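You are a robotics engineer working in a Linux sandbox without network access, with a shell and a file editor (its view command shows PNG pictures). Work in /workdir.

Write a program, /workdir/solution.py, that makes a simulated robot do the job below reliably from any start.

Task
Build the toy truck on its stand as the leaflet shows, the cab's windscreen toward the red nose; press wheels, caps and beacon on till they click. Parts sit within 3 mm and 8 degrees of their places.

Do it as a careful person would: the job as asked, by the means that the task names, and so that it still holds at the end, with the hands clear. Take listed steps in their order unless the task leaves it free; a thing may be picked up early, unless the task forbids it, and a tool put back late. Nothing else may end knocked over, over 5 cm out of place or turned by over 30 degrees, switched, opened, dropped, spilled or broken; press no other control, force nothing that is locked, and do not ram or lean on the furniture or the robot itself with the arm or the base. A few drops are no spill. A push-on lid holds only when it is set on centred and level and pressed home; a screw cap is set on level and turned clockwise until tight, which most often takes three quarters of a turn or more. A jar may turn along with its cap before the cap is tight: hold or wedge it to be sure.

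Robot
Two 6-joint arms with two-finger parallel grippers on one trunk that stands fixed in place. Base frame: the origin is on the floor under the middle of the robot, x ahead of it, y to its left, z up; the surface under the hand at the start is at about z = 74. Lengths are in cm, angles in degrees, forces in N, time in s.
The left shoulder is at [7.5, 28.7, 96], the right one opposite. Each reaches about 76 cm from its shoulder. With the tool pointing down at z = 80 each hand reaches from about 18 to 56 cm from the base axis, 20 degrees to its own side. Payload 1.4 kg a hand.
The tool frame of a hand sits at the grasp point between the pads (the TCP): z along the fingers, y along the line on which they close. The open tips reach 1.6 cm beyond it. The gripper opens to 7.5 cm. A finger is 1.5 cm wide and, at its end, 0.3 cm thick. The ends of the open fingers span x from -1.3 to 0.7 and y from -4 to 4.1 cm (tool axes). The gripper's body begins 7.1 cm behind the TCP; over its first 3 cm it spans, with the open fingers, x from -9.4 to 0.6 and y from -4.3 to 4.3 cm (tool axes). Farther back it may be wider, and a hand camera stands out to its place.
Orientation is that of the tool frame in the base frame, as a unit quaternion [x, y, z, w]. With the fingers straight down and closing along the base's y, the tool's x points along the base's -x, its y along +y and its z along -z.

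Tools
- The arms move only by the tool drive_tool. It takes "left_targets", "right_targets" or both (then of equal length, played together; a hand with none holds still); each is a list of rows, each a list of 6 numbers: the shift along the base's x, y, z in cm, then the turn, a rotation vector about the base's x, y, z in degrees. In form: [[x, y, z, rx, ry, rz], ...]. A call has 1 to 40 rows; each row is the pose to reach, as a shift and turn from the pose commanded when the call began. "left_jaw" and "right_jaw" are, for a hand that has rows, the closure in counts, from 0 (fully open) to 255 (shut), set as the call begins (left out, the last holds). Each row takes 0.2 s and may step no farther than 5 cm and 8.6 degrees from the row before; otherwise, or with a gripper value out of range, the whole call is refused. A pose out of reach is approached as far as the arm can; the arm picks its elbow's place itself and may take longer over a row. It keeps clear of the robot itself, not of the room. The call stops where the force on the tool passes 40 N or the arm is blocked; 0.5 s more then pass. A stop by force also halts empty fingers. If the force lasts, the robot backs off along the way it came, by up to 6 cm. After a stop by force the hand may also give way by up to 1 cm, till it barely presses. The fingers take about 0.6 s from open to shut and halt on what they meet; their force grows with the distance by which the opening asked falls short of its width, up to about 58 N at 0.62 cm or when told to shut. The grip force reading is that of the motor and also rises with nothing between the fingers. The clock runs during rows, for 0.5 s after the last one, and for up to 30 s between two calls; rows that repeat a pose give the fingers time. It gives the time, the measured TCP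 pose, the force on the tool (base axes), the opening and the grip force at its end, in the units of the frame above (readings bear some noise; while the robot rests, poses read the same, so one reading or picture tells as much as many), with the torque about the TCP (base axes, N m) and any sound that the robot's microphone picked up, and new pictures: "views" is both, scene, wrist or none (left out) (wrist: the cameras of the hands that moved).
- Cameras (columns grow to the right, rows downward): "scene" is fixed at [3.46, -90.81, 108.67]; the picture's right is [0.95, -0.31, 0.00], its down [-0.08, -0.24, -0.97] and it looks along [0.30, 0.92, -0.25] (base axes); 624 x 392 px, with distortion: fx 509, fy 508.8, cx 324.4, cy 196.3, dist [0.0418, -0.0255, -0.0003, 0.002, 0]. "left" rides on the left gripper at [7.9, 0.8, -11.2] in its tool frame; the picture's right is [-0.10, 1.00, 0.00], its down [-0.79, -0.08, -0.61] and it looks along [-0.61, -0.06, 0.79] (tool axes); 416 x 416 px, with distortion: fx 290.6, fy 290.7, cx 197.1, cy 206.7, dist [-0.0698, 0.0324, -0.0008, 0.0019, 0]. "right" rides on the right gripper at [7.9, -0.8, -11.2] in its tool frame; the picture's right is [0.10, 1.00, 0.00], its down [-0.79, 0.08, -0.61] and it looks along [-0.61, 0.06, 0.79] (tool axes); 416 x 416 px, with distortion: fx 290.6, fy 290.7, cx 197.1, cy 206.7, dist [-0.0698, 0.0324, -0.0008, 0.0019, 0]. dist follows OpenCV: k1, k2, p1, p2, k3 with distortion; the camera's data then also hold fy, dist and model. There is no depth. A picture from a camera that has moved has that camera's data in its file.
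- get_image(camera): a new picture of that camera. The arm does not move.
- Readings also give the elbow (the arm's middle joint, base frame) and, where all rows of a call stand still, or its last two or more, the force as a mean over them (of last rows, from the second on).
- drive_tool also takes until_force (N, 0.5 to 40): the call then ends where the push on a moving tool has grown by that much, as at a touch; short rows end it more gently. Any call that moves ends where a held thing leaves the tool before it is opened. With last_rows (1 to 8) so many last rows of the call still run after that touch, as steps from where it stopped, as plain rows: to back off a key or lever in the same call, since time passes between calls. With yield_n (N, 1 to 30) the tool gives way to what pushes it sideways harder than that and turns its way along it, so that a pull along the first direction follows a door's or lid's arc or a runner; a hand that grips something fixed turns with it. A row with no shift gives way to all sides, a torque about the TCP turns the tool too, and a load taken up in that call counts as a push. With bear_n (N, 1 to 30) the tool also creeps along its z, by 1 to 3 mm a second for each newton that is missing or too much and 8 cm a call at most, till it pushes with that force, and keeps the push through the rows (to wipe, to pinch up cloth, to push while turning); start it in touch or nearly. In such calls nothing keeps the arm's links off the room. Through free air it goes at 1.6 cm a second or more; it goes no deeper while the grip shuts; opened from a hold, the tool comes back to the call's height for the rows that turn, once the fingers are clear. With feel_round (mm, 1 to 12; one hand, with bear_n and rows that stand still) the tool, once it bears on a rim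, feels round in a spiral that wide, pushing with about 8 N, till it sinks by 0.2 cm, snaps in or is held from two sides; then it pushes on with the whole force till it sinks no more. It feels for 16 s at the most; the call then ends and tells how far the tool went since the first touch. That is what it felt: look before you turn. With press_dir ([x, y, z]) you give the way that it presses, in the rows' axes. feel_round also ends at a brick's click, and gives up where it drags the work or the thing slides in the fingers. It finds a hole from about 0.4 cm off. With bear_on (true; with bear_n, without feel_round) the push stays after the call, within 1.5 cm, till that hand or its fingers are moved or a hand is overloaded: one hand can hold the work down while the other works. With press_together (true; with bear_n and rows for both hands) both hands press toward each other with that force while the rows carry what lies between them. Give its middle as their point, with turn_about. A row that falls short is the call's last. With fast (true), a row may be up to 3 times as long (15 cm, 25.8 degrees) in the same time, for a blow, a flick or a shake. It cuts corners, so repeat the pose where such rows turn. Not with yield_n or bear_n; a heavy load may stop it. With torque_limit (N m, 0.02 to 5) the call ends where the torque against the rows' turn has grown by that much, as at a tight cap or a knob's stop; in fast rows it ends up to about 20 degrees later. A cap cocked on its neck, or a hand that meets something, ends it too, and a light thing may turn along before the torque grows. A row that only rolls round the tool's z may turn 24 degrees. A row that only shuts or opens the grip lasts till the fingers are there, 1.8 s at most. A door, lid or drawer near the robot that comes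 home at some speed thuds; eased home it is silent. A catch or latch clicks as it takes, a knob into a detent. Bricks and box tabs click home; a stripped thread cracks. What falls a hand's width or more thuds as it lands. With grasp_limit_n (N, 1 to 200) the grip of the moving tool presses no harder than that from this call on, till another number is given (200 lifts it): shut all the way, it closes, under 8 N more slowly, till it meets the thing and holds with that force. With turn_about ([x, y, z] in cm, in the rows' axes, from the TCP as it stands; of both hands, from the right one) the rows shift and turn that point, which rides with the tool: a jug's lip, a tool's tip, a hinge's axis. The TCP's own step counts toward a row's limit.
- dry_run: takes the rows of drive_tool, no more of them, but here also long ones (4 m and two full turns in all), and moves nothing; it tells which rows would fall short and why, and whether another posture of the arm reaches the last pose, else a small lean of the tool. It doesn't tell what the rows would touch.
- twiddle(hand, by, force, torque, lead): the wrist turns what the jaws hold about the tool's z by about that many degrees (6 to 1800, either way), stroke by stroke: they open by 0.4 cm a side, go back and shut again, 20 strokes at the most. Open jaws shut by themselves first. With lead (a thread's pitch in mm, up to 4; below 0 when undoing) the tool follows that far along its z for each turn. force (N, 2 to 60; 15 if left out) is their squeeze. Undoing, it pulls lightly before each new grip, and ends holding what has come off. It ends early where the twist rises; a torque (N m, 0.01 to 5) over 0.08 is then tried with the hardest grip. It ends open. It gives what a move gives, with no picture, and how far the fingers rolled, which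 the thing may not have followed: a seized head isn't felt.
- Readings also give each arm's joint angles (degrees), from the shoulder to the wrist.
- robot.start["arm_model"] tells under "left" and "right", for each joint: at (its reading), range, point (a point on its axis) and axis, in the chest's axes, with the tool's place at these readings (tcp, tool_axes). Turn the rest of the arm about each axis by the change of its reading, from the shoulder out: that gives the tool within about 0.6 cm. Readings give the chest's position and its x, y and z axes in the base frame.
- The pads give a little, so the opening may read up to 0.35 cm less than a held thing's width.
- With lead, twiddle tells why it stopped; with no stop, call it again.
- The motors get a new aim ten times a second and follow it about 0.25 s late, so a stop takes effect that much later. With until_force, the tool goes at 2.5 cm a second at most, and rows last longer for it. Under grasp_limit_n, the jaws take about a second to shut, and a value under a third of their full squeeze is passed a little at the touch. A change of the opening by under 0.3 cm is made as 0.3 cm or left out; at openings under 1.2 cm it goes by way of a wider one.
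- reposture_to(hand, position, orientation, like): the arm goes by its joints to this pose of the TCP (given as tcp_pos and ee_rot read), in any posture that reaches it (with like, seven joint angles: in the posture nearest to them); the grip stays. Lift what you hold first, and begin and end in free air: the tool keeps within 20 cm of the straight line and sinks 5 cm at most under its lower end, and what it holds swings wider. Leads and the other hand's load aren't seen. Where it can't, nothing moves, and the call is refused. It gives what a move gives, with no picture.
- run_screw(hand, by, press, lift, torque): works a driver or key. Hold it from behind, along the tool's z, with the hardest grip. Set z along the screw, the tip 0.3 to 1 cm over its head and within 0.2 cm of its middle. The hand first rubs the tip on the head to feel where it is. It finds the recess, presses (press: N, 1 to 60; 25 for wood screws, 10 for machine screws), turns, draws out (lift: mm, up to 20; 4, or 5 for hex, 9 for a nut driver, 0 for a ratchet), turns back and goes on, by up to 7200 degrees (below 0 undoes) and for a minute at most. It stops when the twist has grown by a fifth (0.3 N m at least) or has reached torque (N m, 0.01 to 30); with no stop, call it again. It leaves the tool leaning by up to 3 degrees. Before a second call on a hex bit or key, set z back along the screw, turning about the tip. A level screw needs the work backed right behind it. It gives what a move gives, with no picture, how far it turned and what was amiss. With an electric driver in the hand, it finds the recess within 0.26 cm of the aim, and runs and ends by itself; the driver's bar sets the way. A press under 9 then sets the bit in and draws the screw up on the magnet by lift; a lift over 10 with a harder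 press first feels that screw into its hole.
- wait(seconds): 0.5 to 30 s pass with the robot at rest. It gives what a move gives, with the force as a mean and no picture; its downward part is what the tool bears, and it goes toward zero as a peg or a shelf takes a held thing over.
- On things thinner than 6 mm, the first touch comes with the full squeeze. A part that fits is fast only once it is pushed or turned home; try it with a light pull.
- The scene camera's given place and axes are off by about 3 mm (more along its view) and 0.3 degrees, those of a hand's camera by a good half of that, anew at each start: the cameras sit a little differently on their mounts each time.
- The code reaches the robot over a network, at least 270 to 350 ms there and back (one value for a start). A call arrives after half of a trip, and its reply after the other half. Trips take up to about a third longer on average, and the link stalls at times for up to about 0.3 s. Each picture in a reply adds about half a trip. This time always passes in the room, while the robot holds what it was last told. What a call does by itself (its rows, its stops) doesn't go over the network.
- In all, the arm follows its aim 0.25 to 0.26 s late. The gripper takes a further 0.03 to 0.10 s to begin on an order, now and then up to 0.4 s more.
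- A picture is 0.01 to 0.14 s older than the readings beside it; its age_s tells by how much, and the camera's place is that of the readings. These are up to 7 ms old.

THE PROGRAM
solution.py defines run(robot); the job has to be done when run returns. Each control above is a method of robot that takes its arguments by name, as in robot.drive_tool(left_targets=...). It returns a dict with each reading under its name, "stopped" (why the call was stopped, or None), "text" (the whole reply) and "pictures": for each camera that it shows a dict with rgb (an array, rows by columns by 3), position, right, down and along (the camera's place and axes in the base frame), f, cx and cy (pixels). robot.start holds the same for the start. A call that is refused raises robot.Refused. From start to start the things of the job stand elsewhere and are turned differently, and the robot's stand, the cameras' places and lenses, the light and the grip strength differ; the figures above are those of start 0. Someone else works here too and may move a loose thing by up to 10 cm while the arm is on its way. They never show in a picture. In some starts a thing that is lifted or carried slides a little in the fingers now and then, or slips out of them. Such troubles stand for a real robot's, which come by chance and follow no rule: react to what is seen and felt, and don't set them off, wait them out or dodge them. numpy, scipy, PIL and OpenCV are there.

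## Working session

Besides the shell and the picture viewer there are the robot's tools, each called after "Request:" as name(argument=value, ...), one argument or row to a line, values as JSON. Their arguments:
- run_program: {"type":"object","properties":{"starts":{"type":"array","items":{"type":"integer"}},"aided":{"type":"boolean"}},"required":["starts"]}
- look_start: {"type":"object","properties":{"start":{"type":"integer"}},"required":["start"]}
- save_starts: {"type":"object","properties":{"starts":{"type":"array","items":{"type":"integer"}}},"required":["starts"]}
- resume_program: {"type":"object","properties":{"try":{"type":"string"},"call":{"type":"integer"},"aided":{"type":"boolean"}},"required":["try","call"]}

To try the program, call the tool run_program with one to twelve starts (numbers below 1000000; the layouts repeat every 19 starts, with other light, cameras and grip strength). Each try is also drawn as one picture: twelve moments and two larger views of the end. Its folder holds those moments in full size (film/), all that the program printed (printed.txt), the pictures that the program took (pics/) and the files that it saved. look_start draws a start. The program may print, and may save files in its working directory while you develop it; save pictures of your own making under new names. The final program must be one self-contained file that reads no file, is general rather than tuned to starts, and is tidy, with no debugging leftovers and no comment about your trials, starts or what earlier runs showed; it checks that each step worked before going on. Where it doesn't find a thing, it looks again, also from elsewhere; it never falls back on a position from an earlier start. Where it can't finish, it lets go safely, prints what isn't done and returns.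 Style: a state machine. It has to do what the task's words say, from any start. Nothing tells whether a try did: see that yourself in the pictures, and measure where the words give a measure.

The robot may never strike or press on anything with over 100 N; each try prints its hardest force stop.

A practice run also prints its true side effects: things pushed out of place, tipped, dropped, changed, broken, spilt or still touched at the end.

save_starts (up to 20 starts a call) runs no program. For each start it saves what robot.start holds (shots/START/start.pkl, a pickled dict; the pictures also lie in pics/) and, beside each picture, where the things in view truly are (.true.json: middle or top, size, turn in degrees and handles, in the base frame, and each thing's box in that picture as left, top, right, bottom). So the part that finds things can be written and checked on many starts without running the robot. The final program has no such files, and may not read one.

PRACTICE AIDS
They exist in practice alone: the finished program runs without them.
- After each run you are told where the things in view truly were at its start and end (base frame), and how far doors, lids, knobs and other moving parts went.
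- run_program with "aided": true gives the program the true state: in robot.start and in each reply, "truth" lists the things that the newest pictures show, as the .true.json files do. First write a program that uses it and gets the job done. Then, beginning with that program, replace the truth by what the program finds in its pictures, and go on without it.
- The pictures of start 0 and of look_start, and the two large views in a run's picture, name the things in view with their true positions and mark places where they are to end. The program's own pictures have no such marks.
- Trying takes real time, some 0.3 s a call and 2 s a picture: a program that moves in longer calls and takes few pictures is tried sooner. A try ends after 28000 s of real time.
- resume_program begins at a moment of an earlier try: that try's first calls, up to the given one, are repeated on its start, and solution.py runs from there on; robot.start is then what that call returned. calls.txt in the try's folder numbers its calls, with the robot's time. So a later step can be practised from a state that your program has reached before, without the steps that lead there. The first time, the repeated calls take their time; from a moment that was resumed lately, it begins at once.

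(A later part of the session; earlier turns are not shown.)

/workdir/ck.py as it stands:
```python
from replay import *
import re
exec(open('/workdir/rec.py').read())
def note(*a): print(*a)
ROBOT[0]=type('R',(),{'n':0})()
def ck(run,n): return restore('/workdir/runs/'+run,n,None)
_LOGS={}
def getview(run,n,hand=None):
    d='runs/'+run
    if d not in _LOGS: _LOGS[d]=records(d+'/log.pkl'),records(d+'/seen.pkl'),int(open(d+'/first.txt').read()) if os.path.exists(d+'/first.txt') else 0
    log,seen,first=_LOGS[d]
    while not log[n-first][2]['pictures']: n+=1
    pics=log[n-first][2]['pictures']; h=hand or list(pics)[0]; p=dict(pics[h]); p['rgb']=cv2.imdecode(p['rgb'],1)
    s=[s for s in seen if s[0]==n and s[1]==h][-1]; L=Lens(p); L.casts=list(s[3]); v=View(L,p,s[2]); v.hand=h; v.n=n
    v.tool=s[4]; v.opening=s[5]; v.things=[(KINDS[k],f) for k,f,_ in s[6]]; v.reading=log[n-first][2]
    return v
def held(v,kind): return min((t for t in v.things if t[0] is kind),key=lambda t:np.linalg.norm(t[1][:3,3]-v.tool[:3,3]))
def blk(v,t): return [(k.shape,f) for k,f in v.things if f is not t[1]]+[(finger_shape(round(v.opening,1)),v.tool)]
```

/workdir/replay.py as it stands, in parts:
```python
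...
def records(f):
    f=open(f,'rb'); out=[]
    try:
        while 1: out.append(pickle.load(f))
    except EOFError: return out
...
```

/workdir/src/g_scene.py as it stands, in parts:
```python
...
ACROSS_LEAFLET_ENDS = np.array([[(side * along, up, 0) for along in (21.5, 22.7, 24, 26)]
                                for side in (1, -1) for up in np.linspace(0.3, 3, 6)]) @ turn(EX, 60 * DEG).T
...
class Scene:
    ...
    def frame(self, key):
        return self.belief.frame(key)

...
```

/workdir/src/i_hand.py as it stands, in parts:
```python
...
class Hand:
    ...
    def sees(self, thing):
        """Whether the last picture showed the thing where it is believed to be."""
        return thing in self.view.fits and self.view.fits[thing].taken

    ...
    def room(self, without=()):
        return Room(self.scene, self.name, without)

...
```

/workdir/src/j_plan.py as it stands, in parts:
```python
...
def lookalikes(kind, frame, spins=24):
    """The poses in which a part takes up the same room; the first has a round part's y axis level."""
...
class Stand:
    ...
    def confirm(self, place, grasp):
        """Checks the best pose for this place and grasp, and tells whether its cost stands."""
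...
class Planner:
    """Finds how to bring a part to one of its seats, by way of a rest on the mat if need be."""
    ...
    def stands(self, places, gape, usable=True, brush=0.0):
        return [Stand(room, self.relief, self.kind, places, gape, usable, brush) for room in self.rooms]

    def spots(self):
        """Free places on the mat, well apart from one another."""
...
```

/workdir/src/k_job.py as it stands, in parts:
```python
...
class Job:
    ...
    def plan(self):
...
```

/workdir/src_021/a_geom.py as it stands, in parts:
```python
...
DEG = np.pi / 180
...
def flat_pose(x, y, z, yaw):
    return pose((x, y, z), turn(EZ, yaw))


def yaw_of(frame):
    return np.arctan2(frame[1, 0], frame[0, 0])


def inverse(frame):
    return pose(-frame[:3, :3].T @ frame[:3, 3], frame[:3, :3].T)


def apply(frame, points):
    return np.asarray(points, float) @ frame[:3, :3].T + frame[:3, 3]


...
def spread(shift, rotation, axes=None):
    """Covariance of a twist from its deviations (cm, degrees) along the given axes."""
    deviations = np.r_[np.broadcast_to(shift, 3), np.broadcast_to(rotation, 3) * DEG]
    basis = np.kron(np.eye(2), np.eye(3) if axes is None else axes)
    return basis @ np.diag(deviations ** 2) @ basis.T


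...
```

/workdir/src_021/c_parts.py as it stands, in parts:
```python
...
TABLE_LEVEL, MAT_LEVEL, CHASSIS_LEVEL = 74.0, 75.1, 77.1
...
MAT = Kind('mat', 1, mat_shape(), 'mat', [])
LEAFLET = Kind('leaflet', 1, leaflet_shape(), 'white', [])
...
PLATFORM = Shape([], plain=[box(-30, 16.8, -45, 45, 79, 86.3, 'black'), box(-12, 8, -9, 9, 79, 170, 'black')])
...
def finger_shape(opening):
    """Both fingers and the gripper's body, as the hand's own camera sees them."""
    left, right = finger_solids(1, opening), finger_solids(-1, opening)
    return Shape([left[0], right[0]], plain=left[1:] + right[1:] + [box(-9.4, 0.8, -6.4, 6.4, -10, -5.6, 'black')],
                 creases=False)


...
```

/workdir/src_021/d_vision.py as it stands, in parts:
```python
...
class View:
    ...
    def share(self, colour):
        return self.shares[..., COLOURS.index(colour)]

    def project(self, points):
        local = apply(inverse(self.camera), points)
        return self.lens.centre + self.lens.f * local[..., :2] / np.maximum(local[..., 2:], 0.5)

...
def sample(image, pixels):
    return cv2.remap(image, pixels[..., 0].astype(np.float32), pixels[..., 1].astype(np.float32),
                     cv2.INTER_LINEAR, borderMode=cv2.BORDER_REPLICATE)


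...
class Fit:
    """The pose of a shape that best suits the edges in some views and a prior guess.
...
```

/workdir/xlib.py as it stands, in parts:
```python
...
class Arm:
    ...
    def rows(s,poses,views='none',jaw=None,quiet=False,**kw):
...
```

View /workdir/v/a.png

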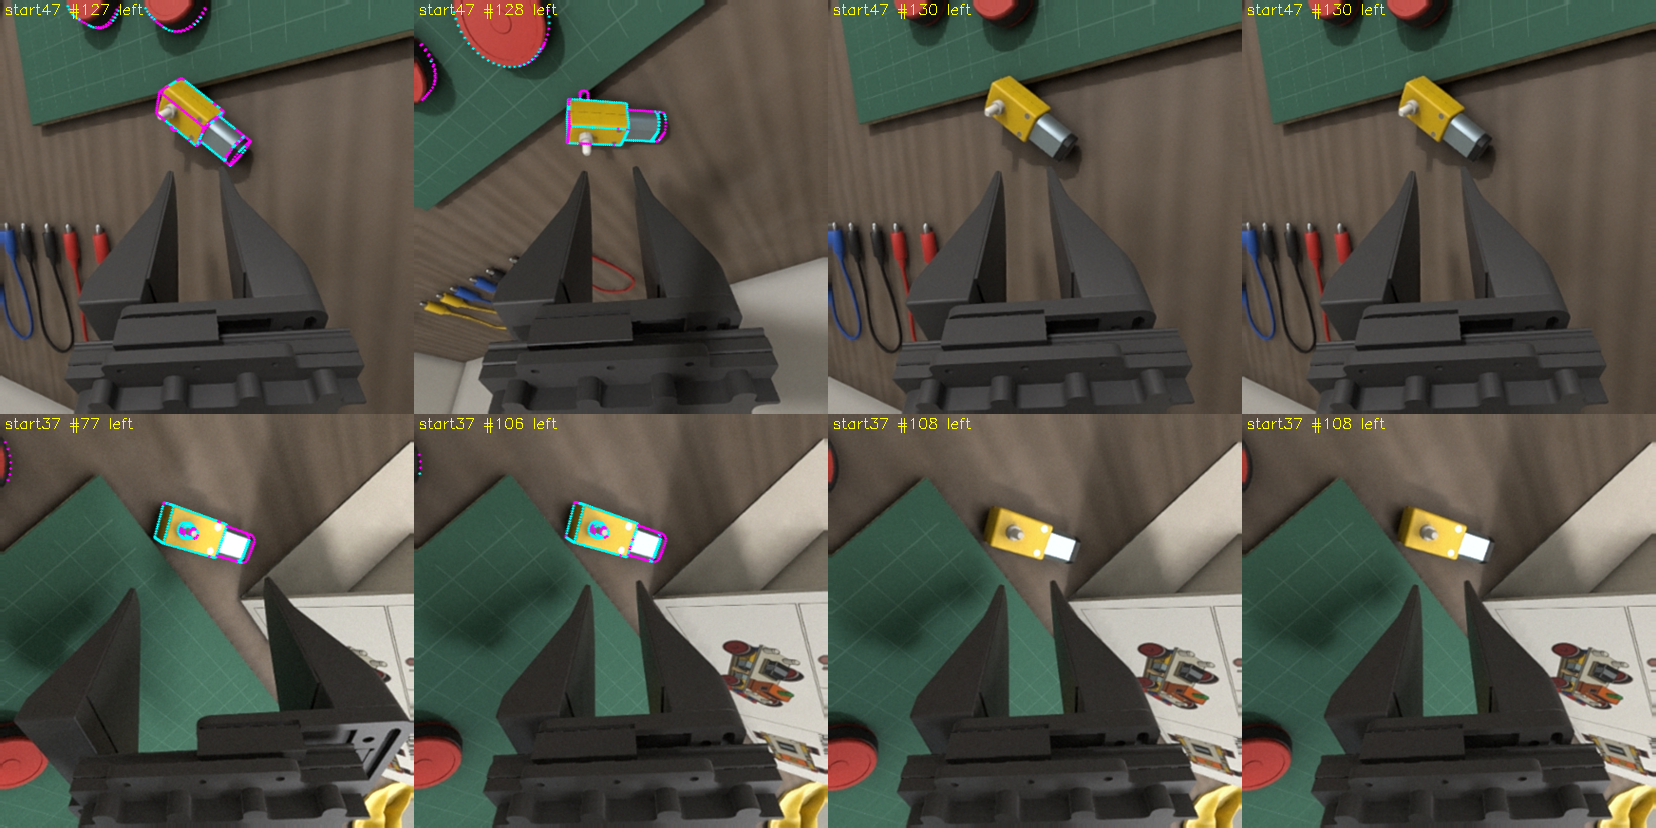

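```bash
cd /workdir && export OMP_NUM_THREADS=1 OPENBLAS_NUM_THREADS=1; cat > t89.py <<'E'
from ck import *
import sys,time
run,n=sys.argv[1].replace('_','_start'),int(sys.argv[2])
job,st=ck(run,n); sc=job.scene; t=job.thing; print(st,t,sc.frame(t).round(2),'way',t.way_known)
print('leaflet',sc.leaflet and (inverse(sc.frame(sc.chassis))@sc.frame(sc.leaflet))[:3,3],sc.leaflet and sc.frame(sc.leaflet)[:3,3])
P=Planner(sc,t,job.seats,0)
print('goals',[np.isfinite(g.best).sum(axis=1) for g in P.goals])
here=[(lookalikes(P.kind,sc.frame(t)),P.LIFT)]
for gape,brush in ((1.2,0),(.6,0),(.5,.15)):
    for s in P.stands(here,gape,brush=brush):
        idx=np.flatnonzero(np.isfinite(s.best[0])); n0=len(idx); W=s.grasps.widths
        c={w:int((W[idx]==w).sum()) for w in np.unique(W)}
        for g in idx:
            while np.isfinite(s.best[0,g]) and not s.confirm(0,g): pass
        ok=np.flatnonzero(np.isfinite(s.best[0]))
        print(gape,brush,s.room.hand,c,'->',{w:int((W[ok]==w).sum()) for w in np.unique(W)},[(W[g],(s.frame(0,g)@s.grasps.frames[g])[:3,2].round(2),round(float(s.best[0,g]),1)) for g in ok[np.argsort(s.best[0,ok])][:3]])
print('spots',np.array(P.spots())[:,:2].round())
t0=time.time(); m=P.plan(); print(m and (m.hand,m.width,m.cost,m.target[:3,3],m.seat),time.time()-t0)
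E
python3 t89.py 023_37 109; python3 t89.py 023_47 131; sed -n 75,195p src/h_room.py
```

```text
study motor [[-0.59 -0.81 -0.01 56.77]
 [ 0.81 -0.59 -0.01 18.74]
 [-0.   -0.02  1.   74.92]
 [ 0.    0.    0.    1.  ]] way True
leaflet None None
goals [array([19, 17, 29, 14, 33, 16, 43, 27, 26, 39, 25, 44, 28, 59]), array([ 79,  74,  79,  80,  84,  80,  91, 104, 114, 109, 118, 107, 118, 110])]
1.2 0 left {np.float64(1.86): 0, np.float64(2.2): 0, np.float64(6.3): 0} -> {np.float64(1.86): 0, np.float64(2.2): 0, np.float64(6.3): 0} []
1.2 0 right {np.float64(1.86): 0, np.float64(2.2): 0, np.float64(6.3): 0} -> {np.float64(1.86): 0, np.float64(2.2): 0, np.float64(6.3): 0} []
0.6 0 left {np.float64(1.86): 0, np.float64(2.2): 0, np.float64(6.3): 0} -> {np.float64(1.86): 0, np.float64(2.2): 0, np.float64(6.3): 0} []
0.6 0 right {np.float64(1.86): 0, np.float64(2.2): 0, np.float64(6.3): 0} -> {np.float64(1.86): 0, np.float64(2.2): 0, np.float64(6.3): 0} []
0.5 0.15 left {np.float64(1.86): 0, np.float64(2.2): 0, np.float64(6.3): 0} -> {np.float64(1.86): 0, np.float64(2.2): 0, np.float64(6.3): 0} []
0.5 0.15 right {np.float64(1.86): 0, np.float64(2.2): 0, np.float64(6.3): 0} -> {np.float64(1.86): 0, np.float64(2.2): 0, np.float64(6.3): 0} []
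spots [[ 29. -37.]
 [ 46.  11.]
 [ 46.  21.]
 [ 35. -33.]
 [ 49. -37.]]
None 0.20623326301574707
study motor [[ 0.72 -0.65 -0.25 49.97]
 [-0.69 -0.6  -0.41 42.98]
 [ 0.12  0.47 -0.88 75.37]
 [ 0.    0.    0.    1.  ]] way True
leaflet [-0.75 14.07 -3.  ] [72.22  6.88 74.11]
goals [array([ 9, 10, 12, 10, 24, 13, 45]), array([ 5,  6,  6,  6,  7,  7, 12])]
1.2 0 left {np.float64(1.86): 0, np.float64(2.2): 2, np.float64(6.3): 38} -> {np.float64(1.86): 0, np.float64(2.2): 2, np.float64(6.3): 38} [(np.float64(6.3), array([ 0.11, -0.06, -0.99]), 0.4), (np.float64(6.3), array([ 0.17,  0.01, -0.99]), 0.4), (np.float64(6.3), array([ 0.23,  0.07, -0.97]), 0.4)]
1.2 0 right {np.float64(1.86): 0, np.float64(2.2): 0, np.float64(6.3): 0} -> {np.float64(1.86): 0, np.float64(2.2): 0, np.float64(6.3): 0} []
0.6 0 left {np.float64(1.86): 0, np.float64(2.2): 4, np.float64(6.3): 40} -> {np.float64(1.86): 0, np.float64(2.2): 4, np.float64(6.3): 40} [(np.float64(6.3), array([ 0.11, -0.06, -0.99]), 0.4), (np.float64(6.3), array([ 0.17,  0.01, -0.99]), 0.4), (np.float64(6.3), array([ 0.23,  0.07, -0.97]), 0.4)]
0.6 0 right {np.float64(1.86): 0, np.float64(2.2): 0, np.float64(6.3): 0} -> {np.float64(1.86): 0, np.float64(2.2): 0, np.float64(6.3): 0} []
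0.5 0.15 left {np.float64(1.86): 7, np.float64(2.2): 20, np.float64(6.3): 76} -> {np.float64(1.86): 0, np.float64(2.2): 7, np.float64(6.3): 52} [(np.float64(6.3), array([ 0.11, -0.06, -0.99]), 0.4), (np.float64(6.3), array([ 0.17,  0.01, -0.99]), 0.4), (np.float64(6.3), array([ 0.23,  0.07, -0.97]), 0.4)]
0.5 0.15 right {np.float64(1.86): 0, np.float64(2.2): 0, np.float64(6.3): 0} -> {np.float64(1.86): 0, np.float64(2.2): 0, np.float64(6.3): 0} []
spots [[ 44. -19.]
 [ 52. -19.]
 [ 59.  24.]
 [ 59. -16.]
 [ 46.  -9.]
 [ 64.  36.]]
None 15.439146518707275
        if any((shape.distance(apply(inverse(frame), links[:, :3])) < links[:, 3]).any() for shape, frame in self.walls):
            return False
        mount = [[*(SHOULDER * [1, self.side, 1] + up * EZ), 6.5] for up in (-8, -4, 0, 3)]
        return (ball_gap(balls, self.other_arm) > self.apart + spare
                and ball_gap(balls[15:], np.r_[mount, balls[:5]]) > 0.25 + spare / 2)

    def in_view(self, tool, point):
        """Whether neither the robot nor the leaflet stands between the hand's camera and a point."""
        eye = apply(tool, self.scene.mounts[self.hand][:3, 3])
        return not any(shape.hides(apply(inverse(frame), eye), apply(inverse(frame), [point]), 0.7, 3)[0]
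                       for shape, frame in self.walls)

    def hand_gap(self, tool, opening, load=None):
        """The least distance of the hand, and of a load (shape, pose in the tool), from all things."""
        gap = self.gap(hand_shape(self.side, round(opening, 1)), tool)
        return min(gap, self.gap(load[0], tool @ load[1])) if load and gap > 0 else gap

    def lowest(self, tool, opening, load):
        points = apply(tool, hand_shape(self.side, round(opening, 1)).corners)
        return min(points[:, 2].min(), apply(tool @ load[1], load[0].corners)[:, 2].min() if load else np.inf)

    def route(self, start, end, opening, load=None, margin=1.0):
        """Joint readings that lead from start to end clear of everything, or None.

        Far from both ends the way runs higher than any part that may lie unseen on the mat.
        """
        belief = self.scene.belief
        ends = belief.tool_at(self.hand, np.array([start, end]))
        slack = np.array([min(self.hand_gap(tool, opening, load), margin) - 0.2 for tool in ends])
        lows = np.array([self.lowest(tool, opening, load) for tool in ends])

        def clear(a, b):
            path = between(self.side, a, b, 1.5, 5 * DEG)
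            tools = belief.tool_at(self.hand, path)
            for index in np.argsort(np.arange(len(path)) % 4):
                away = tools[index, :3, 3] - ends[:, :3, 3]
                needed = min(margin, *(slack + 0.15 * (np.linalg.norm(away, axis=1) - 3.5).clip(0)))
                height = min(CRUISE - 1, *(lows - 0.7 + 0.6 * np.linalg.norm(away[:, :2], axis=1)))
                if (self.lowest(tools[index], opening, load) < height or not self.arm_fits(path[index], 0)
                        or self.hand_gap(tools[index], opening, load) < needed):
                    return False
            return True

        def raised(joints, level):
            """A stop straight above these joint readings, with the hand's lowest point at a level."""
            tool = belief.tool_at(self.hand, joints)
            height = level - self.lowest(tool, opening, load)
            stop = belief.joints_near(self.hand, shifted(tool, height * EZ))
            return stop if height > 0.1 and joint_room(stop) > 0 else joints

        def arch(low, high, via=None):
            """Stops over both ends, and between them so that the way does not sag."""
            levels = np.maximum(lows, CRUISE) + [low, high]
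            first, last = raised(start, levels[0]), raised(end, levels[1])
            shares = (0.25, 0.5, 0.75) if np.linalg.norm(last - first) > 30 * DEG else ()
            middle = [raised(first + share * (last - first), np.interp(share, [0, 1], levels)) for share in shares]
            return [first, *(middle if via is None else [via]), last]

        def detours():
            yield []
            for low, high in ((0, 0), (3, 0), (0, 3), (3, 3), (7, 3), (3, 7), (7, 7), (12, 12)):
                yield arch(low, high)
            for height in (3, 8, 14):
                yield arch(height, height, HIGH_JOINTS)
            chance = np.random.default_rng(0)
            for _ in range(25):
                via = (start + end) / 2 + chance.normal(size=6) * [0.4, 0.3, 0.4, 0.4, 0.4, 0.6] - [0, 0.3, 0, 0, 0, 0]
                if joint_room(via) > 0:
                    yield arch(4, 4, via)

        for detour in detours():
            legs = [(a, b) for a, b in zip([start] + detour, detour + [end]) if a is not b]
            if all(clear(a, b) for a, b in legs):
                path = np.concatenate([[start]] + [between(self.side, a, b, 4.0, 7.5 * DEG) for a, b in legs])
                return eased(self.side, path)
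        return None


class Relief:
    """The height of everything in a room over a grid on the floor."""

    CELL, CORNER, SIZE = 0.2, np.array([0.0, -75.0]), np.array([475, 750])

    def __init__(self, room):
        self.heights = np.full(self.SIZE, TABLE_LEVEL, np.float32)
        for shape, frame in room.items:
            for solid in shape.solids:
                corners = apply(frame, solid.corners)
                low, high = self.cells(corners.min(axis=0) - 0.3), self.cells(corners.max(axis=0) + 0.3) + 1
                window = slice(low[0], high[0]), slice(low[1], high[1])
                x, y = self.CORNER[:, None, None] + self.CELL * np.mgrid[window]
                self.heights[window] = np.maximum(self.heights[window], solid.top(frame, x, y, 0.05))

    def cells(self, points):
        return np.clip((points[..., :2] - self.CORNER) / self.CELL + 0.5, 0, self.SIZE - 1).astype(int)

    def above(self, points):
        """How high each point is over what lies under it."""
        cells = self.cells(points)
        return points[..., 2] - self.heights[cells[..., 0], cells[..., 1]]


def eased(side, path):
    """The steps of a path after its first point, made shorter near its end and held at its sharp turns."""
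    points = arm_chain(side, path)[2][:, :3, 3]
    steps, result = np.diff(points, axis=0), []
    for index, step in enumerate(steps):
        if index and min(np.linalg.norm(steps[index - 1:index + 1], axis=1)) > 0.7 and angle_between(steps[index - 1], step) > 45 * DEG:
            result.append(path[index])
        near = np.linalg.norm(points[index + 1] - points[-1]) < 3
        result += list(between(side, path[index], path[index + 1], 1.5, 4 * DEG)) if near else [path[index + 1]]
    return np.array(result)


def between(side, start, end, shift, angle):
    """Even steps of the joints from start to end, in none of which the tool goes farther than this."""
    tools = arm_chain(side, np.linspace(start, end, 9))[2]
    shifts = np.linalg.norm(np.diff(tools[:, :3, 3], axis=0), axis=1)
    angles = np.arccos(np.clip(((tools[1:, :3, :3] * tools[:-1, :3, :3]).sum(axis=(1, 2)) - 1) / 2, -1, 1))
    count = int(np.ceil(8 * max(shifts.max() / shift, angles.max() / angle, 1e-6)))
    return np.linspace(start, end, count + 1)[1:]
```

```bash
cd /workdir && grep -n "    def " src/g_scene.py | sed -n 20,60p; sed -n '/    def find_leaflet/,/    def check_fingers/p' src/g_scene.py | head -150
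```

```text
192:    def track(self, view, thing):
218:    def jostle(self, share=1.0):
223:    def in_sight(view, frame, shape):
234:    def search(view, shape, guess, doubt, others):
252:    def accept(self, view, key, fit, floor=None):
267:    def check_fingers(self, view):
276:    def blobs(self, view, colour, others):
286:    def find_chassis(self, view):
318:    def find_deck(self, view):
330:    def find_leaflet(self, view):
332:        def ends_there(frame):
350:    def off_mat(self, points):
355:    def resting_guesses(self, view, kind, pixel):
366:    def identify(self, view, kind, pixel, others, loose=False, tries=5):
384:    def intrudes(self, shape, frame, things):
390:    def discover(self, view, kinds, reach, keen=False):
419:    def convincing(view, kind, fit, others):
425:    def adopt(self, view, thing, fit):
432:    def review(self, view, thing):
445:    def relocate(self, view, thing, doubt, earlier=None):
469:    def settle(self, thing):
483:    def filling(self, view, thing, frame):
492:    def shows_post(self, view, top, without):
501:    def hole_reversed(self, view, thing):
517:    def windows_reversed(self, view, thing):
526:    def check_ends(self, view, thing):
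536:    def grasp(self, hand, thing, axis):
    def find_leaflet(self, view):
        """Looks for the leaflet behind the mat; till it is found, a wide one is assumed."""
        def ends_there(frame):
            points = apply(frame, ACROSS_LEAFLET_ENDS)
            seen = view.sees(points.reshape(-1, 3), others).reshape(points.shape[:2])
            paper, rows = sample(view.share('bright'), view.project(points)), seen[:, :3].all(axis=1)
            return rows.sum() > 2 and paper[rows, 0].mean() > 0.6 and paper[:, 1:][seen[:, 1:]].mean() < 0.15

        wider_fingers = finger_shape(round(self.openings[view.hand] + 1, 1)), self.frame(view.hand)
        others, mat = self.blockers(view.hand) + [wider_fingers], self.frame(self.mat)
        doubt = spread([2, 2, 0.2], [1, 1, 4], mat[:3, :3])
        fits = [Fit(LEAFLET.shape, mat @ flat_pose(x, y, TABLE_LEVEL - MAT_LEVEL, 0), doubt, [view], others,
                    (12, 8, 4, 2, 1)) for x in np.arange(-10, 11, 2) for y in (13.5, 16)]
        fits = [fit for fit in fits if fit.quality > 0.65 and fit.support > 25 and fit.surprise < 12
                and np.linalg.eigvalsh(fit.covariance[:2, :2]).max() < 0.5 ** 2 and ends_there(fit.frame)]
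        if fits:
            best = max(fits, key=lambda fit: fit.support)
            self.leaflet = self.add(LEAFLET, best.frame, spread([0.7, 0.7, 0.2], [1.5, 1.5, 1.5]))
            self.leaflet.fitted = True

    def off_mat(self, points):
        """How far points lie outside the mat's outline; negative within it."""
        local = apply(inverse(self.frame(self.mat)), points)[..., :2]
        return np.maximum(np.array(MAT_BOX[::2]) - local, local - np.array(MAT_BOX[1::2])).max(axis=-1)

    def resting_guesses(self, view, kind, pixel):
        """The poses in which a part could rest so that its colour shows at this pixel."""
        edge = self.off_mat(view.on_level(pixel, MAT_LEVEL + 0.5))
        levels = [level for level, fits in ((MAT_LEVEL, edge < 1), (TABLE_LEVEL, edge > -1)) if fits]
        for level in [DECK_LEVEL - 0.4] if kind is DECK else levels:
            for rest, height, yaws in kind.rests:
                for yaw in yaws:
                    rotation = turn(EZ, yaw) @ rest
                    anchor = rotation @ kind.anchor + (0.8 * height * EZ if kind.colour == 'bright' else 0)
                    yield pose(view.on_level(pixel, level + height + anchor[2]) - anchor, rotation)

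    def identify(self, view, kind, pixel, others, loose=False, tries=5):
        """Fits of a part to the patch of its colour at this pixel, the likeliest first; a loose one may lean."""
        point, patch = view.on_level(pixel, MAT_LEVEL + 1), Patch(view, kind, pixel, others)
        guesses = sorted(self.resting_guesses(view, kind, pixel),
                         key=lambda guess: -patch.overlap(guess) - (kind in SLEEVES and guess[2, 2] > 0.99))
        at_edge = abs(self.off_mat(point)) < kind.shape.radius + 0.5
        lever = carry(point - self.frame(self.mat)[:3, 3])
        doubt = lever @ self.belief.doubt(self.mat, (view.hand, 'camera')) @ lever.T
        fits = []
        for guess, tilt in product(guesses[:tries], (15,) if loose else (1.5, 15) if at_edge else (1.5,)):
            if patch.overlap(guess) > 0.3:
                own = spread([1, 1, 0.5 if loose or at_edge else 0.05], [tilt, tilt, 15])
                fit = Fit(kind.shape, guess, own + doubt, [view], others, (5, 3, 1.5, 0.9))
                fit.guess, fit.own = guess, own
                fit.merit = patch.rate(fit) - 0.01 * fit.surprise - 0.005 * tilt * (1 + (kind in SLEEVES))
                fits.append(fit)
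        return sorted(fits, key=lambda fit: -fit.merit)

    def intrudes(self, shape, frame, things):
        """Those of the things that a shape at this pose would be well inside of."""
        points = apply(frame, shape.cloud)
        return [thing for thing in things if thing is not self.mat and np.mean(
            thing.shape.distance(apply(inverse(self.frame(thing)), points)) < (-0.4 if thing.fitted else 0)) > 0.1]

    def discover(self, view, kinds, reach, keen=False):
        """Adds the parts of these kinds that the view shows within reach of the mat; if keen, in odd poses too."""
        if DECK in kinds and not self.of_kind(DECK):
            self.find_deck(view)
        for kind in kinds:
            others = self.blockers(view.hand)
            masks = [item for item in others if item[0] is not MAT.shape]
            for pixel, area in self.blobs(view, kind.colour, masks):
                point = view.on_level(pixel, MAT_LEVEL + 1)
                distance = np.linalg.norm(point - view.camera[:3, 3])
                size = area * (distance / view.lens.f) ** 2
                if distance > 42 or self.off_mat(point) > reach or not kind.sizes[0] < size < kind.sizes[1]:
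                    continue
                fits = self.identify(view, kind, pixel, others)[:1]
                if keen:
                    fits += self.identify(view, kind, pixel, others, loose=True)[:1]
                fit = next((fit for fit in fits if self.convincing(view, kind, fit, others)
                            and not self.intrudes(kind.shape, fit.frame, self.things)), None)
                if fit:
                    thing = self.add(kind, fit.guess, fit.own)
                    self.adopt(view, thing, fit)
                    for other in [other for other in self.things if not other.sure and other.shape.radius < kind.shape.radius]:
                        if self.intrudes(other.shape, self.frame(other), [thing]):
                            self.forget(other)
                    others = self.blockers(view.hand)
                elif fits and fits[0].merit > 0.8 and not keen:
                    self.hint(kind, fits[0].frame[:3, 3], fits[0].merit)

    @staticmethod
    def convincing(view, kind, fit, others):
        shown = view.sees(apply(fit.frame, kind.shape.cloud), [item for item in others if item[0] is not MAT.shape]).mean()
        edges = max(fit.quality, fit.match - 0.25) + 2 * fit.bonus if kind in SLEEVES else fit.quality
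        return (edges > (0.35 if kind in (CAP, BEACON) else 0.5) and fit.overlap > 0.6 and fit.support > 6 and fit.surprise < 25
                and shown > (0.6 if kind is DECK or fit.merit > 1.45 and fit.support > 20 else 0.8))

    def adopt(self, view, thing, fit):
        """Begins a thing's estimate anew from a fit."""
        self.belief.put(thing, fit.guess, fit.own)
        thing.sure = thing.ends_known = False
        fit.taken, view.fits[thing] = True, fit
        self.accept(view, thing, fit)

    def review(self, view, thing):
        """Weighs the tracked pose of a loose part against fresh fits. Tells whether it stood."""
        kind, tracked = thing.kind, view.fits.get(thing)
        others, pixel = self.blockers(view.hand, thing), view.project(apply(self.frame(thing), kind.anchor))
        fits = self.identify(view, kind, pixel, others) + self.identify(view, kind, pixel, others, loose=True, tries=2)
        fresh = max(fits, key=lambda fit: fit.merit, default=None)
        if tracked and tracked.taken and (not fresh or thing.kind.apart(fresh.frame, tracked.frame) < 0.35
                                          or Patch(view, kind, pixel, others).rate(tracked) > fresh.merit - 0.07):
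            return True
        if fresh and self.convincing(view, kind, fresh, others):
            self.adopt(view, thing, fresh)
        return False

    def relocate(self, view, thing, doubt, earlier=None):
        """Seeks a thing that may have moved by about this much (base axes), and moves it if it is clearly elsewhere.

        A held thing has moved only if the new pose suits this view far better than it suits an earlier one.
        """
        guess, others, tracked = self.frame(thing), self.blockers(view.hand, thing), view.fits.get(thing)
        twists = np.random.default_rng(0).multivariate_normal(np.zeros(6), doubt, 16) * (np.arange(16) > 0)[:, None]
        wide = doubt + self.belief.doubt(thing, (view.hand, 'camera'))
        fits = [Fit(thing.shape, guess, wide, [view], others, (6, 3, 1.5, 0.9), twisted(guess, twist)) for twist in twists]
        fit = max(fits, key=lambda fit: fit.support * (fit.match + fit.quality) * np.exp(-0.01 * fit.surprise))
        before = tracked.quality + tracked.match if tracked and tracked.surprise < 12 else 0.7
        fit.taken = fit.quality + fit.match > max(before + 0.22, 1.1) and fit.support > 6 and fit.surprise < 25
        if fit.taken and earlier:
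            earlier.camera = view.camera
            trials = [Fit(thing.shape, frame, spread(0.01, 0.1), [shown], others, (1.2,))
                      for shown in (view, earlier) for frame in (fit.frame, guess)]
            fit.taken = np.dot([1, -1, -1, 1], [trial.quality + trial.match for trial in trials]) > 0.5
        if fit.taken:
            axes = np.kron(np.eye(2), self.frame(self.belief.parents[thing])[:3, :3])
            self.belief.loosen(thing, axes.T @ doubt @ axes)
            self.accept(view, thing, fit)
            view.fits[thing] = fit
        return fit.taken

    def settle(self, thing):
        """A part that is nearly in one of its resting poses is in that pose."""
        frame, kind = self.frame(thing), thing.kind
        if kind is DECK:
            return
        for rest, height, _ in kind.rests:
            up = unit(frame[2, :3] * ([1, 1, 0] if abs(rest[2, 2]) < 0.5 else EZ) + 1e-9) if kind.spun else rest[2]
            level = height + (MAT_LEVEL if self.off_mat(frame[:3, 3]) < 0 else TABLE_LEVEL)
            settled = pose((*frame[:2, 3], level), swing(frame[:3, :3] @ up, EZ) @ frame[:3, :3])
            change, sureness = twist_between(frame, settled), np.diag([0, 0, 0.03 ** -2, (0.7 * DEG) ** -2, (0.7 * DEG) ** -2, 0])
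            if change @ np.linalg.solve(self.belief.doubt(thing, None) + spread(0.06, 7 / kind.shape.radius), change) < 12:
```

```bash
cd /workdir && grep -n "def motor_shape" -A16 src/c_parts.py; grep -n "^class Kind" -A40 src/c_parts.py; grep -n "^MOTOR" -A4 src/c_parts.py; grep -n "^class Patch" -A50 src/d_vision.py; cat t77.py; python3 - <<'E'
import glob,re
from ck import *
for run in sorted(glob.glob('runs/02[013]_start*')):
    run=run[5:]; S=records('runs/'+run+'/seen.pkl'); n=next((s[0] for s in S if any(k=='leaflet' for k,_,_ in s[6])),None); print(run[:4]+run[9:],n,end='; ')
E
```

```text
62:def motor_shape():
63-    """x points to the gearbox end and z along the axle."""
64-    can = circle(1.0, count=28)
65-    can[:, 1] = can[:, 1].clip(-0.75, 0.75)
66-    can = can[np.sort(ConvexHull(can).vertices)]
67-    solids = [box(-0.54, 3.14, -1.08, 1.08, -0.93, 0.93, 'yellow'),
68-              Solid(can, -2.66, -0.54, 'grey', smooth=True, frame=ALONG_X),
69-              Solid(can, -3.13, -2.66, 'black', smooth=True, frame=ALONG_X),
70-              cylinder(0.44, 0.93, 1.33, 'any', AXLE_X, count=12),
71-              cylinder(0.26, 1.33, 2.23, 'any', AXLE_X, count=12)]
72-    return Shape(solids, step=0.15)
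73-
74-
75-def wheel_shape():
76-    """z points out of the closed face."""
77-    hole = patch(circle(0.28, count=16), 0, 'any', 'red', pose((0, 0, -0.78), turn(EX, np.pi)))
78-    return Shape([cylinder(2.08, -0.54, 0.54, 'black', count=48), cylinder(2.02, 0.54, 0.78, 'red', count=48),
116:class Kind:
117-    """A sort of part: its shape, the colour it is found by, the ways it can rest on a level and the grip (N) it bears."""
118-
119-    def __init__(self, name, count, shape, colour, rests, sizes=None, anchor=(0, 0, 0), spun=False, period=360, grip=200):
120-        self.name, self.count, self.shape, self.colour, self.grip = name, count, shape, colour, grip
121-        self.colours = {solid.colours[0] for solid in shape.solids} - {'any'}
122-        self.sizes, self.anchor, self.spun, self.period = sizes, np.array(anchor, float), spun, period
123-        self.rests = []
124-        for rotation in rests:
125-            upright = spun and abs(rotation[2, 2]) > 0.99
126-            yaws = [0.0] if upright else np.arange(0, period, 20) * DEG
127-            self.rests.append((rotation, -(shape.corners @ rotation[2]).min(), yaws))
128-
129-    def __repr__(self):
130-        return self.name
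131-
132-    def apart(self, frame, other):
133-        """How far two poses are from taking up the same room."""
134-        if self.spun:
135-            return (np.linalg.norm(frame[:3, 3] - other[:3, 3])
136-                    + self.shape.radius * np.linalg.norm(np.cross(frame[:3, 2], other[:3, 2])))
137-        twists = [twist_between(frame @ flat_pose(0, 0, 0, angle * DEG), other) for angle in range(0, 360, self.period)]
138-        return min(np.linalg.norm(twist[:3]) + self.shape.radius * np.linalg.norm(twist[3:]) / 2 for twist in twists)
139-
140-
141-def rolled(*degrees):
142-    return [turn(EX, angle * DEG) for angle in degrees]
143-
144-
145-def pitched(*degrees):
146-    return [turn(EY, angle * DEG) for angle in degrees]
147-
148-
149-GRID = Grid()
150-CHASSIS = Kind('chassis', 1, chassis_shape(), 'wood', [])
151-STAND = Kind('stand', 1, stand_shape(), 'wood', [])
152-MAT = Kind('mat', 1, mat_shape(), 'mat', [])
153-LEAFLET = Kind('leaflet', 1, leaflet_shape(), 'white', [])
154-DECK = Kind('deck', 1, deck_shape(), 'orange', rolled(0), (1.5, 16), anchor=(4.6, 0, 0.3))
155-MOTOR = Kind('motor', 4, motor_shape(), 'yellow', rolled(0, 90, -90, 140, -140) + pitched(90, -90), (2, 22), anchor=(1.3, 0, 0))
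156-WHEEL = Kind('wheel', 4, wheel_shape(), 'red', rolled(0, 90), (2, 26), spun=True)
155:MOTOR = Kind('motor', 4, motor_shape(), 'yellow', rolled(0, 90, -90, 140, -140) + pitched(90, -90), (2, 22), anchor=(1.3, 0, 0))
156-WHEEL = Kind('wheel', 4, wheel_shape(), 'red', rolled(0, 90), (2, 26), spun=True)
157-SPACER = Kind('spacer', 4, sleeve_shape('blue', 0.64, 2.28, 0.27), 'blue', rolled(0, 90), (0.6, 6), spun=True, period=180)
158-CAP = Kind('cap', 4, sleeve_shape('grey', 0.64, 1.4, 0.25, 'white'), 'bright', rolled(0, 90), (0.5, 4.5), spun=True)
159-BEACON = Kind('beacon', 1, sleeve_shape('green', 0.79, 1.5, 0.25, 'green'), 'green', rolled(0, 90), (0.8, 7), spun=True)
322:class Patch:
323-    """The part of a picture round a pixel that has the colours of one kind of part."""
324-
325-    def __init__(self, view, kind, pixel, others):
326-        self.view, self.kind, self.shape = view, kind, kind.shape
327-        radius = 1.7 * kind.shape.radius * view.lens.f / np.linalg.norm(view.on_level(pixel, MAT_LEVEL + 1) - view.camera[:3, 3])
328-        pixel = np.clip(pixel, 0, np.array(view.lens.size) - 1)
329-        self.corner = np.maximum(np.round(pixel - radius - 4), 0).astype(int)
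330-        window = tuple(slice(low, int(middle + radius + 5)) for low, middle in zip(self.corner[::-1], pixel[::-1]))
331-        self.clear = view.lens.inside[window].astype(np.uint8)
332-        for shape, frame in others:
333-            if shape.radius < 20 or shape is LEAFLET.shape and kind.colour == 'bright':
334-                silhouette(view, shape, frame, self.clear, 0, self.corner)
335-        self.own = np.max([view.share(colour)[window] for colour in kind.colours], axis=0) * self.clear
336-        key = ((view.share(kind.colour)[window] > 0.5) * self.clear).astype(np.uint8)
337-        count, labels, stats, middles = cv2.connectedComponentsWithStats(key)
338-        apart = np.linalg.norm(middles[1:] + self.corner - pixel, axis=1) - np.sqrt(stats[1:, cv2.CC_STAT_AREA])
339-        self.key = labels == (1 + apart.argmin() if count > 1 else -1)
340-        self.pixels = np.moveaxis(np.mgrid[:self.clear.shape[0], :self.clear.shape[1]][::-1], 0, -1) + self.corner
341-        self.near = (np.linalg.norm(self.pixels - pixel, axis=-1) < 0.84 * radius) & (self.clear > 0)
342-        self.rgb = np.dstack([view.rgb[window], self.own * (0 if kind.colour == 'bright' else 200)])
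343-
344-    def overlap(self, frame):
345-        """How well the shape at this pose covers the patch, and the patch fills it (0 to 1)."""
346-        mask = np.zeros(self.clear.shape, np.uint8)
347-        silhouette(self.view, self.shape, frame, mask, 1, self.corner)
348-        mask = (mask & self.clear) > 0
349-        return self.own[mask].sum() / (mask.sum() + (self.key & ~mask).sum() + 1)
350-
351-    def shading(self, frame):
352-        """The share of the variation round the pixel that a softly lit sleeve at this pose explains."""
353-        back, planes = inverse(frame), self.shape.solids[0].planes
354-        eye, rays = apply(back, self.view.camera[:3, 3]), self.view.rays(self.pixels) @ back[:3, :3].T
355-        rates = rays @ planes[:, :3].T
356-        crossings = -(planes[:, :3] @ eye + planes[:, 3]) / np.where(np.abs(rates) < 1e-9, 1e-9, rates)
357-        entries = np.where(rates < 0, crossings, 0)
358-        depths = entries.max(axis=-1, keepdims=True)
359-        hit = depths < np.where(rates >= 0, crossings, 999).min(axis=-1, keepdims=True)
360-        hole = np.linalg.norm((eye + depths * rays)[..., :2], axis=-1) < 0.26
361-        terms = hit * np.dstack([hit, planes[entries.argmax(axis=-1), :3], hole])
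362-        terms, rgb = cv2.GaussianBlur(terms.astype(np.float32), (0, 0), 0.8)[self.near], self.rgb[self.near]
363-        if len(rgb) < 50:
364-            return 0.0
365-        terms, rgb = terms - terms.mean(axis=0), rgb - rgb.mean(axis=0)
366-        damping = np.diag([1, *[1 + 0.01 * hit.sum()] * 3, 1])
367-        rest = rgb - terms @ np.linalg.solve(terms.T @ terms + damping, terms.T @ rgb)
368-        return 1 - (rest ** 2).sum() / ((rgb ** 2).sum() + 1)
369-
370-    def rate(self, fit):
371-        """Gives a fit its merit. A small sleeve's outline says little about how it lies, so its shading counts too."""
372-        fit.overlap = self.overlap(fit.frame)
# leaflet finder on recorded survey frames
from ck import *
import ck as CK, glob
def scene_at(run,v):
    job,_=ck(run,min(int(f.split('/')[-1][:-4]) for f in glob.glob('runs/%s/ck/[0-9]*.pkl'%run)))
    return job.scene
for d in sorted(glob.glob('runs/020_*')):
    run=d[5:]; CK._LOGS.clear(); seen=records(d+'/seen.pkl'); sc=scene_at(run,None); out=[]
    for s in seen[1:26]:
        v=getview(run,s[0]); th={k:f for k,f in v.things}
        if MAT not in th: continue
        sc.leaflet=None; others=[(PLATFORM,np.eye(4))]+[(k.shape,f) for k,f in v.things if k is not LEAFLET]+[(finger_shape(round(v.opening,1)),v.tool)]
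        sc.blockers=lambda *a,**k:others; sc.openings[v.hand]=v.opening; sc.frame=lambda k:v.tool if k in SIDES else th[MAT]; got=[]
        sc.add=lambda k,f,c:(got.append(f),Thing(k))[1]
        sc.find_leaflet(v)
        if got: L=inverse(th[MAT])@got[0]; out.append('%d:%.1f,%.1f,%.0f'%(s[0],L[0,3],L[1,3],yaw_of(L)/DEG))
    print(run,' '.join(out)); sys.stdout.flush()
020_0 4; 020_10 4; 020_11 4; 020_12 4; 020_13 4; 020_14 4; 020_18 4; 020_3 4; 020_4 4; 020_5 4; 020_6 4; 020_9 4; 021_19 18; 021_20 None; 021_21 6; 021_23 10; 021_25 4; 021_26 118; 021_27 10; 021_28 5; 021_29 18; 021_34 16; 021_35 4; 021_36 4; 023_22 10; 023_24 4; 023_30 4; 023_31 18; 023_32 4; 023_33 18; 023_37 None; 023_44 4; 023_47 17; 023_54 4; 023_55 4; 023_66 17; 
```

```bash
cd /workdir && export OMP_NUM_THREADS=1 OPENBLAS_NUM_THREADS=1; cat > t90.py <<'E'
from ck import *
import ck as CK, glob
for run in sys.argv[1:]:
    run=run.replace('_','_start'); d='runs/'+run; seen=records(d+'/seen.pkl'); out=[]
    for s in seen[1:30]:
        v=getview(run,s[0]); th={k:f for k,f in v.things}
        if MAT not in th: continue
        others=[(PLATFORM,np.eye(4))]+[(k.shape,f) for k,f in v.things if k is not LEAFLET]+[(finger_shape(round(v.opening+1,1)),v.tool)]; mat=th[MAT]
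        doubt = spread([2, 2, 0.2], [1, 1, 4], mat[:3, :3])
        fits = [Fit(LEAFLET.shape, mat @ flat_pose(x, y, TABLE_LEVEL - MAT_LEVEL, 0), doubt, [v], others,(12, 8, 4, 2, 1)) for x in np.arange(-10, 11, 2) for y in (13.5, 16)]
        fits=[f for f in fits if f.quality>.5 and f.support>15]
        if not fits: continue
        f=max(fits,key=lambda f:f.support*(np.linalg.eigvalsh(f.covariance[:2,:2]).max()<.25)+f.support*.01); L=inverse(mat)@f.frame
        points = apply(f.frame, ACROSS_LEAFLET_ENDS); sn = v.sees(points.reshape(-1, 3), others).reshape(points.shape[:2]); paper, rows = sample(v.share('bright'), v.project(points)), sn[:, :3].all(axis=1)
        print(run,s[0],L[:2,3].round(1),'q %.2f sup %d sur %.0f sd %.2f'%(f.quality,f.support,f.surprise,np.sqrt(np.linalg.eigvalsh(f.covariance[:2,:2]).max())),'rows',rows.sum(),rows.sum() and paper[rows,0].mean().round(2),sn[:,1:].any() and paper[:,1:][sn[:,1:]].mean().round(2))
E
python3 t90.py 023_37 021_20;  python3 - <<'E'
import glob,re
from ck import *
for run in sorted(glob.glob('runs/02[13]_start*')):
    run=run[5:]; S=records('runs/'+run+'/seen.pkl'); d={k:f for k,f,_ in S[-1][6]}
    if 'leaflet' in d: L=inverse(d['mat'])@d['leaflet']; print(int(run[9:])%19,L[:2,3].round(1),round(yaw_of(L)/DEG),end='; ')
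E
python3 show.py 023_start37 6 0.62 - 1 2 3 4 5 6 7 8 9 10 11 12 13 14 15 16 17 18 19 20 21 22 23 24
```

```text
023_start37 3 [ 4.3 14.3] q 0.89 sup 30 sur 1 sd 0.32 rows 0 0 0.0
023_start37 4 [-1.1 14.5] q 0.96 sup 29 sur 8 sd 0.70 rows 6 1.0 0.08
023_start37 5 [ 5.6 14.8] q 0.86 sup 36 sur 1 sd 0.38 rows 0 0 0.41
023_start37 9 [-1.3 14.1] q 0.94 sup 33 sur 0 sd 0.17 rows 6 1.0 0.09
023_start37 15 [-0.9 14.3] q 0.99 sup 46 sur 1 sd 0.38 rows 6 1.0 0.16
023_start37 16 [ 0.3 14.5] q 0.97 sup 30 sur 10 sd 0.71 rows 6 1.0 0.24
023_start37 17 [-0.6 15.1] q 0.95 sup 42 sur 4 sd 0.38 rows 6 1.0 0.2
023_start37 21 [ 0.4 14.4] q 0.98 sup 36 sur 1 sd 0.22 rows 0 0 0.0
023_start37 26 [ 0.6 14.1] q 0.94 sup 33 sur 0 sd 0.15 rows 6 1.0 0.18
023_start37 27 [ 0.2 15.2] q 0.91 sup 20 sur 0 sd 0.50 rows 2 1.0 0.0
023_start37 28 [ 0.1 15.7] q 0.90 sup 17 sur 0 sd 0.69 rows 0 0 0.04
023_start37 32 [ 0.2 15.2] q 0.93 sup 24 sur 1 sd 0.55 rows 2 1.0 0.0
021_start20 3 [ 6.4 13.1] q 0.86 sup 34 sur 1 sd 0.30 rows 0 0 0.0
021_start20 4 [ 0.2 13. ] q 0.98 sup 29 sur 1 sd 0.69 rows 6 1.0 0.0
021_start20 5 [ 7.2 13.4] q 0.92 sup 37 sur 0 sd 0.36 rows 2 1.0 0.39
021_start20 9 [-0.9 12.8] q 0.95 sup 34 sur 0 sd 0.16 rows 0 0 0.0
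021_start20 15 [-6.6 12.9] q 0.88 sup 28 sur 0 sd 0.36 rows 3 0.67 0.92
021_start20 16 [ 0.3 13.1] q 0.95 sup 38 sur 1 sd 0.77 rows 6 1.0 0.24
021_start20 17 [ 3.  13.4] q 0.93 sup 35 sur 2 sd 0.50 rows 0 0 False
021_start20 21 [ 0.8 13. ] q 0.99 sup 36 sur 0 sd 0.21 rows 0 0 0.0
021_start20 26 [ 0.9 13.1] q 0.96 sup 25 sur 2 sd 0.23 rows 2 1.0 0.03
0 [-1.3 13.8] 0; 2 [-4.  13.6] -3; 4 [-4.5 13.2] 2; 6 [ 4.1 14.3] 4; 7 [-0.6 14.4] -2; 8 [-2.9 13.2] 3; 9 [-0.7 13.9] 1; 10 [ 4.6 14.7] 3; 15 [ 2.1 14.7] -1; 16 [ 3.1 14.2] -1; 17 [-1.6 13.1] 1; 3 [-2.9 14.7] 1; 5 [ 2.9 14.4] -1; 11 [-0.9 14.6] 0; 12 [ 3.6 15.8] 0; 13 [ 2.7 14.4] 3; 14 [ 4.9 15.6] 2; 6 [ 4.  14.3] 4; 9 [-0.6 14.1] 1; 16 [ 3.  14.2] -1; 17 [-2.1 13.1] 1; 9 [-0.4 13.8] 1; 
```

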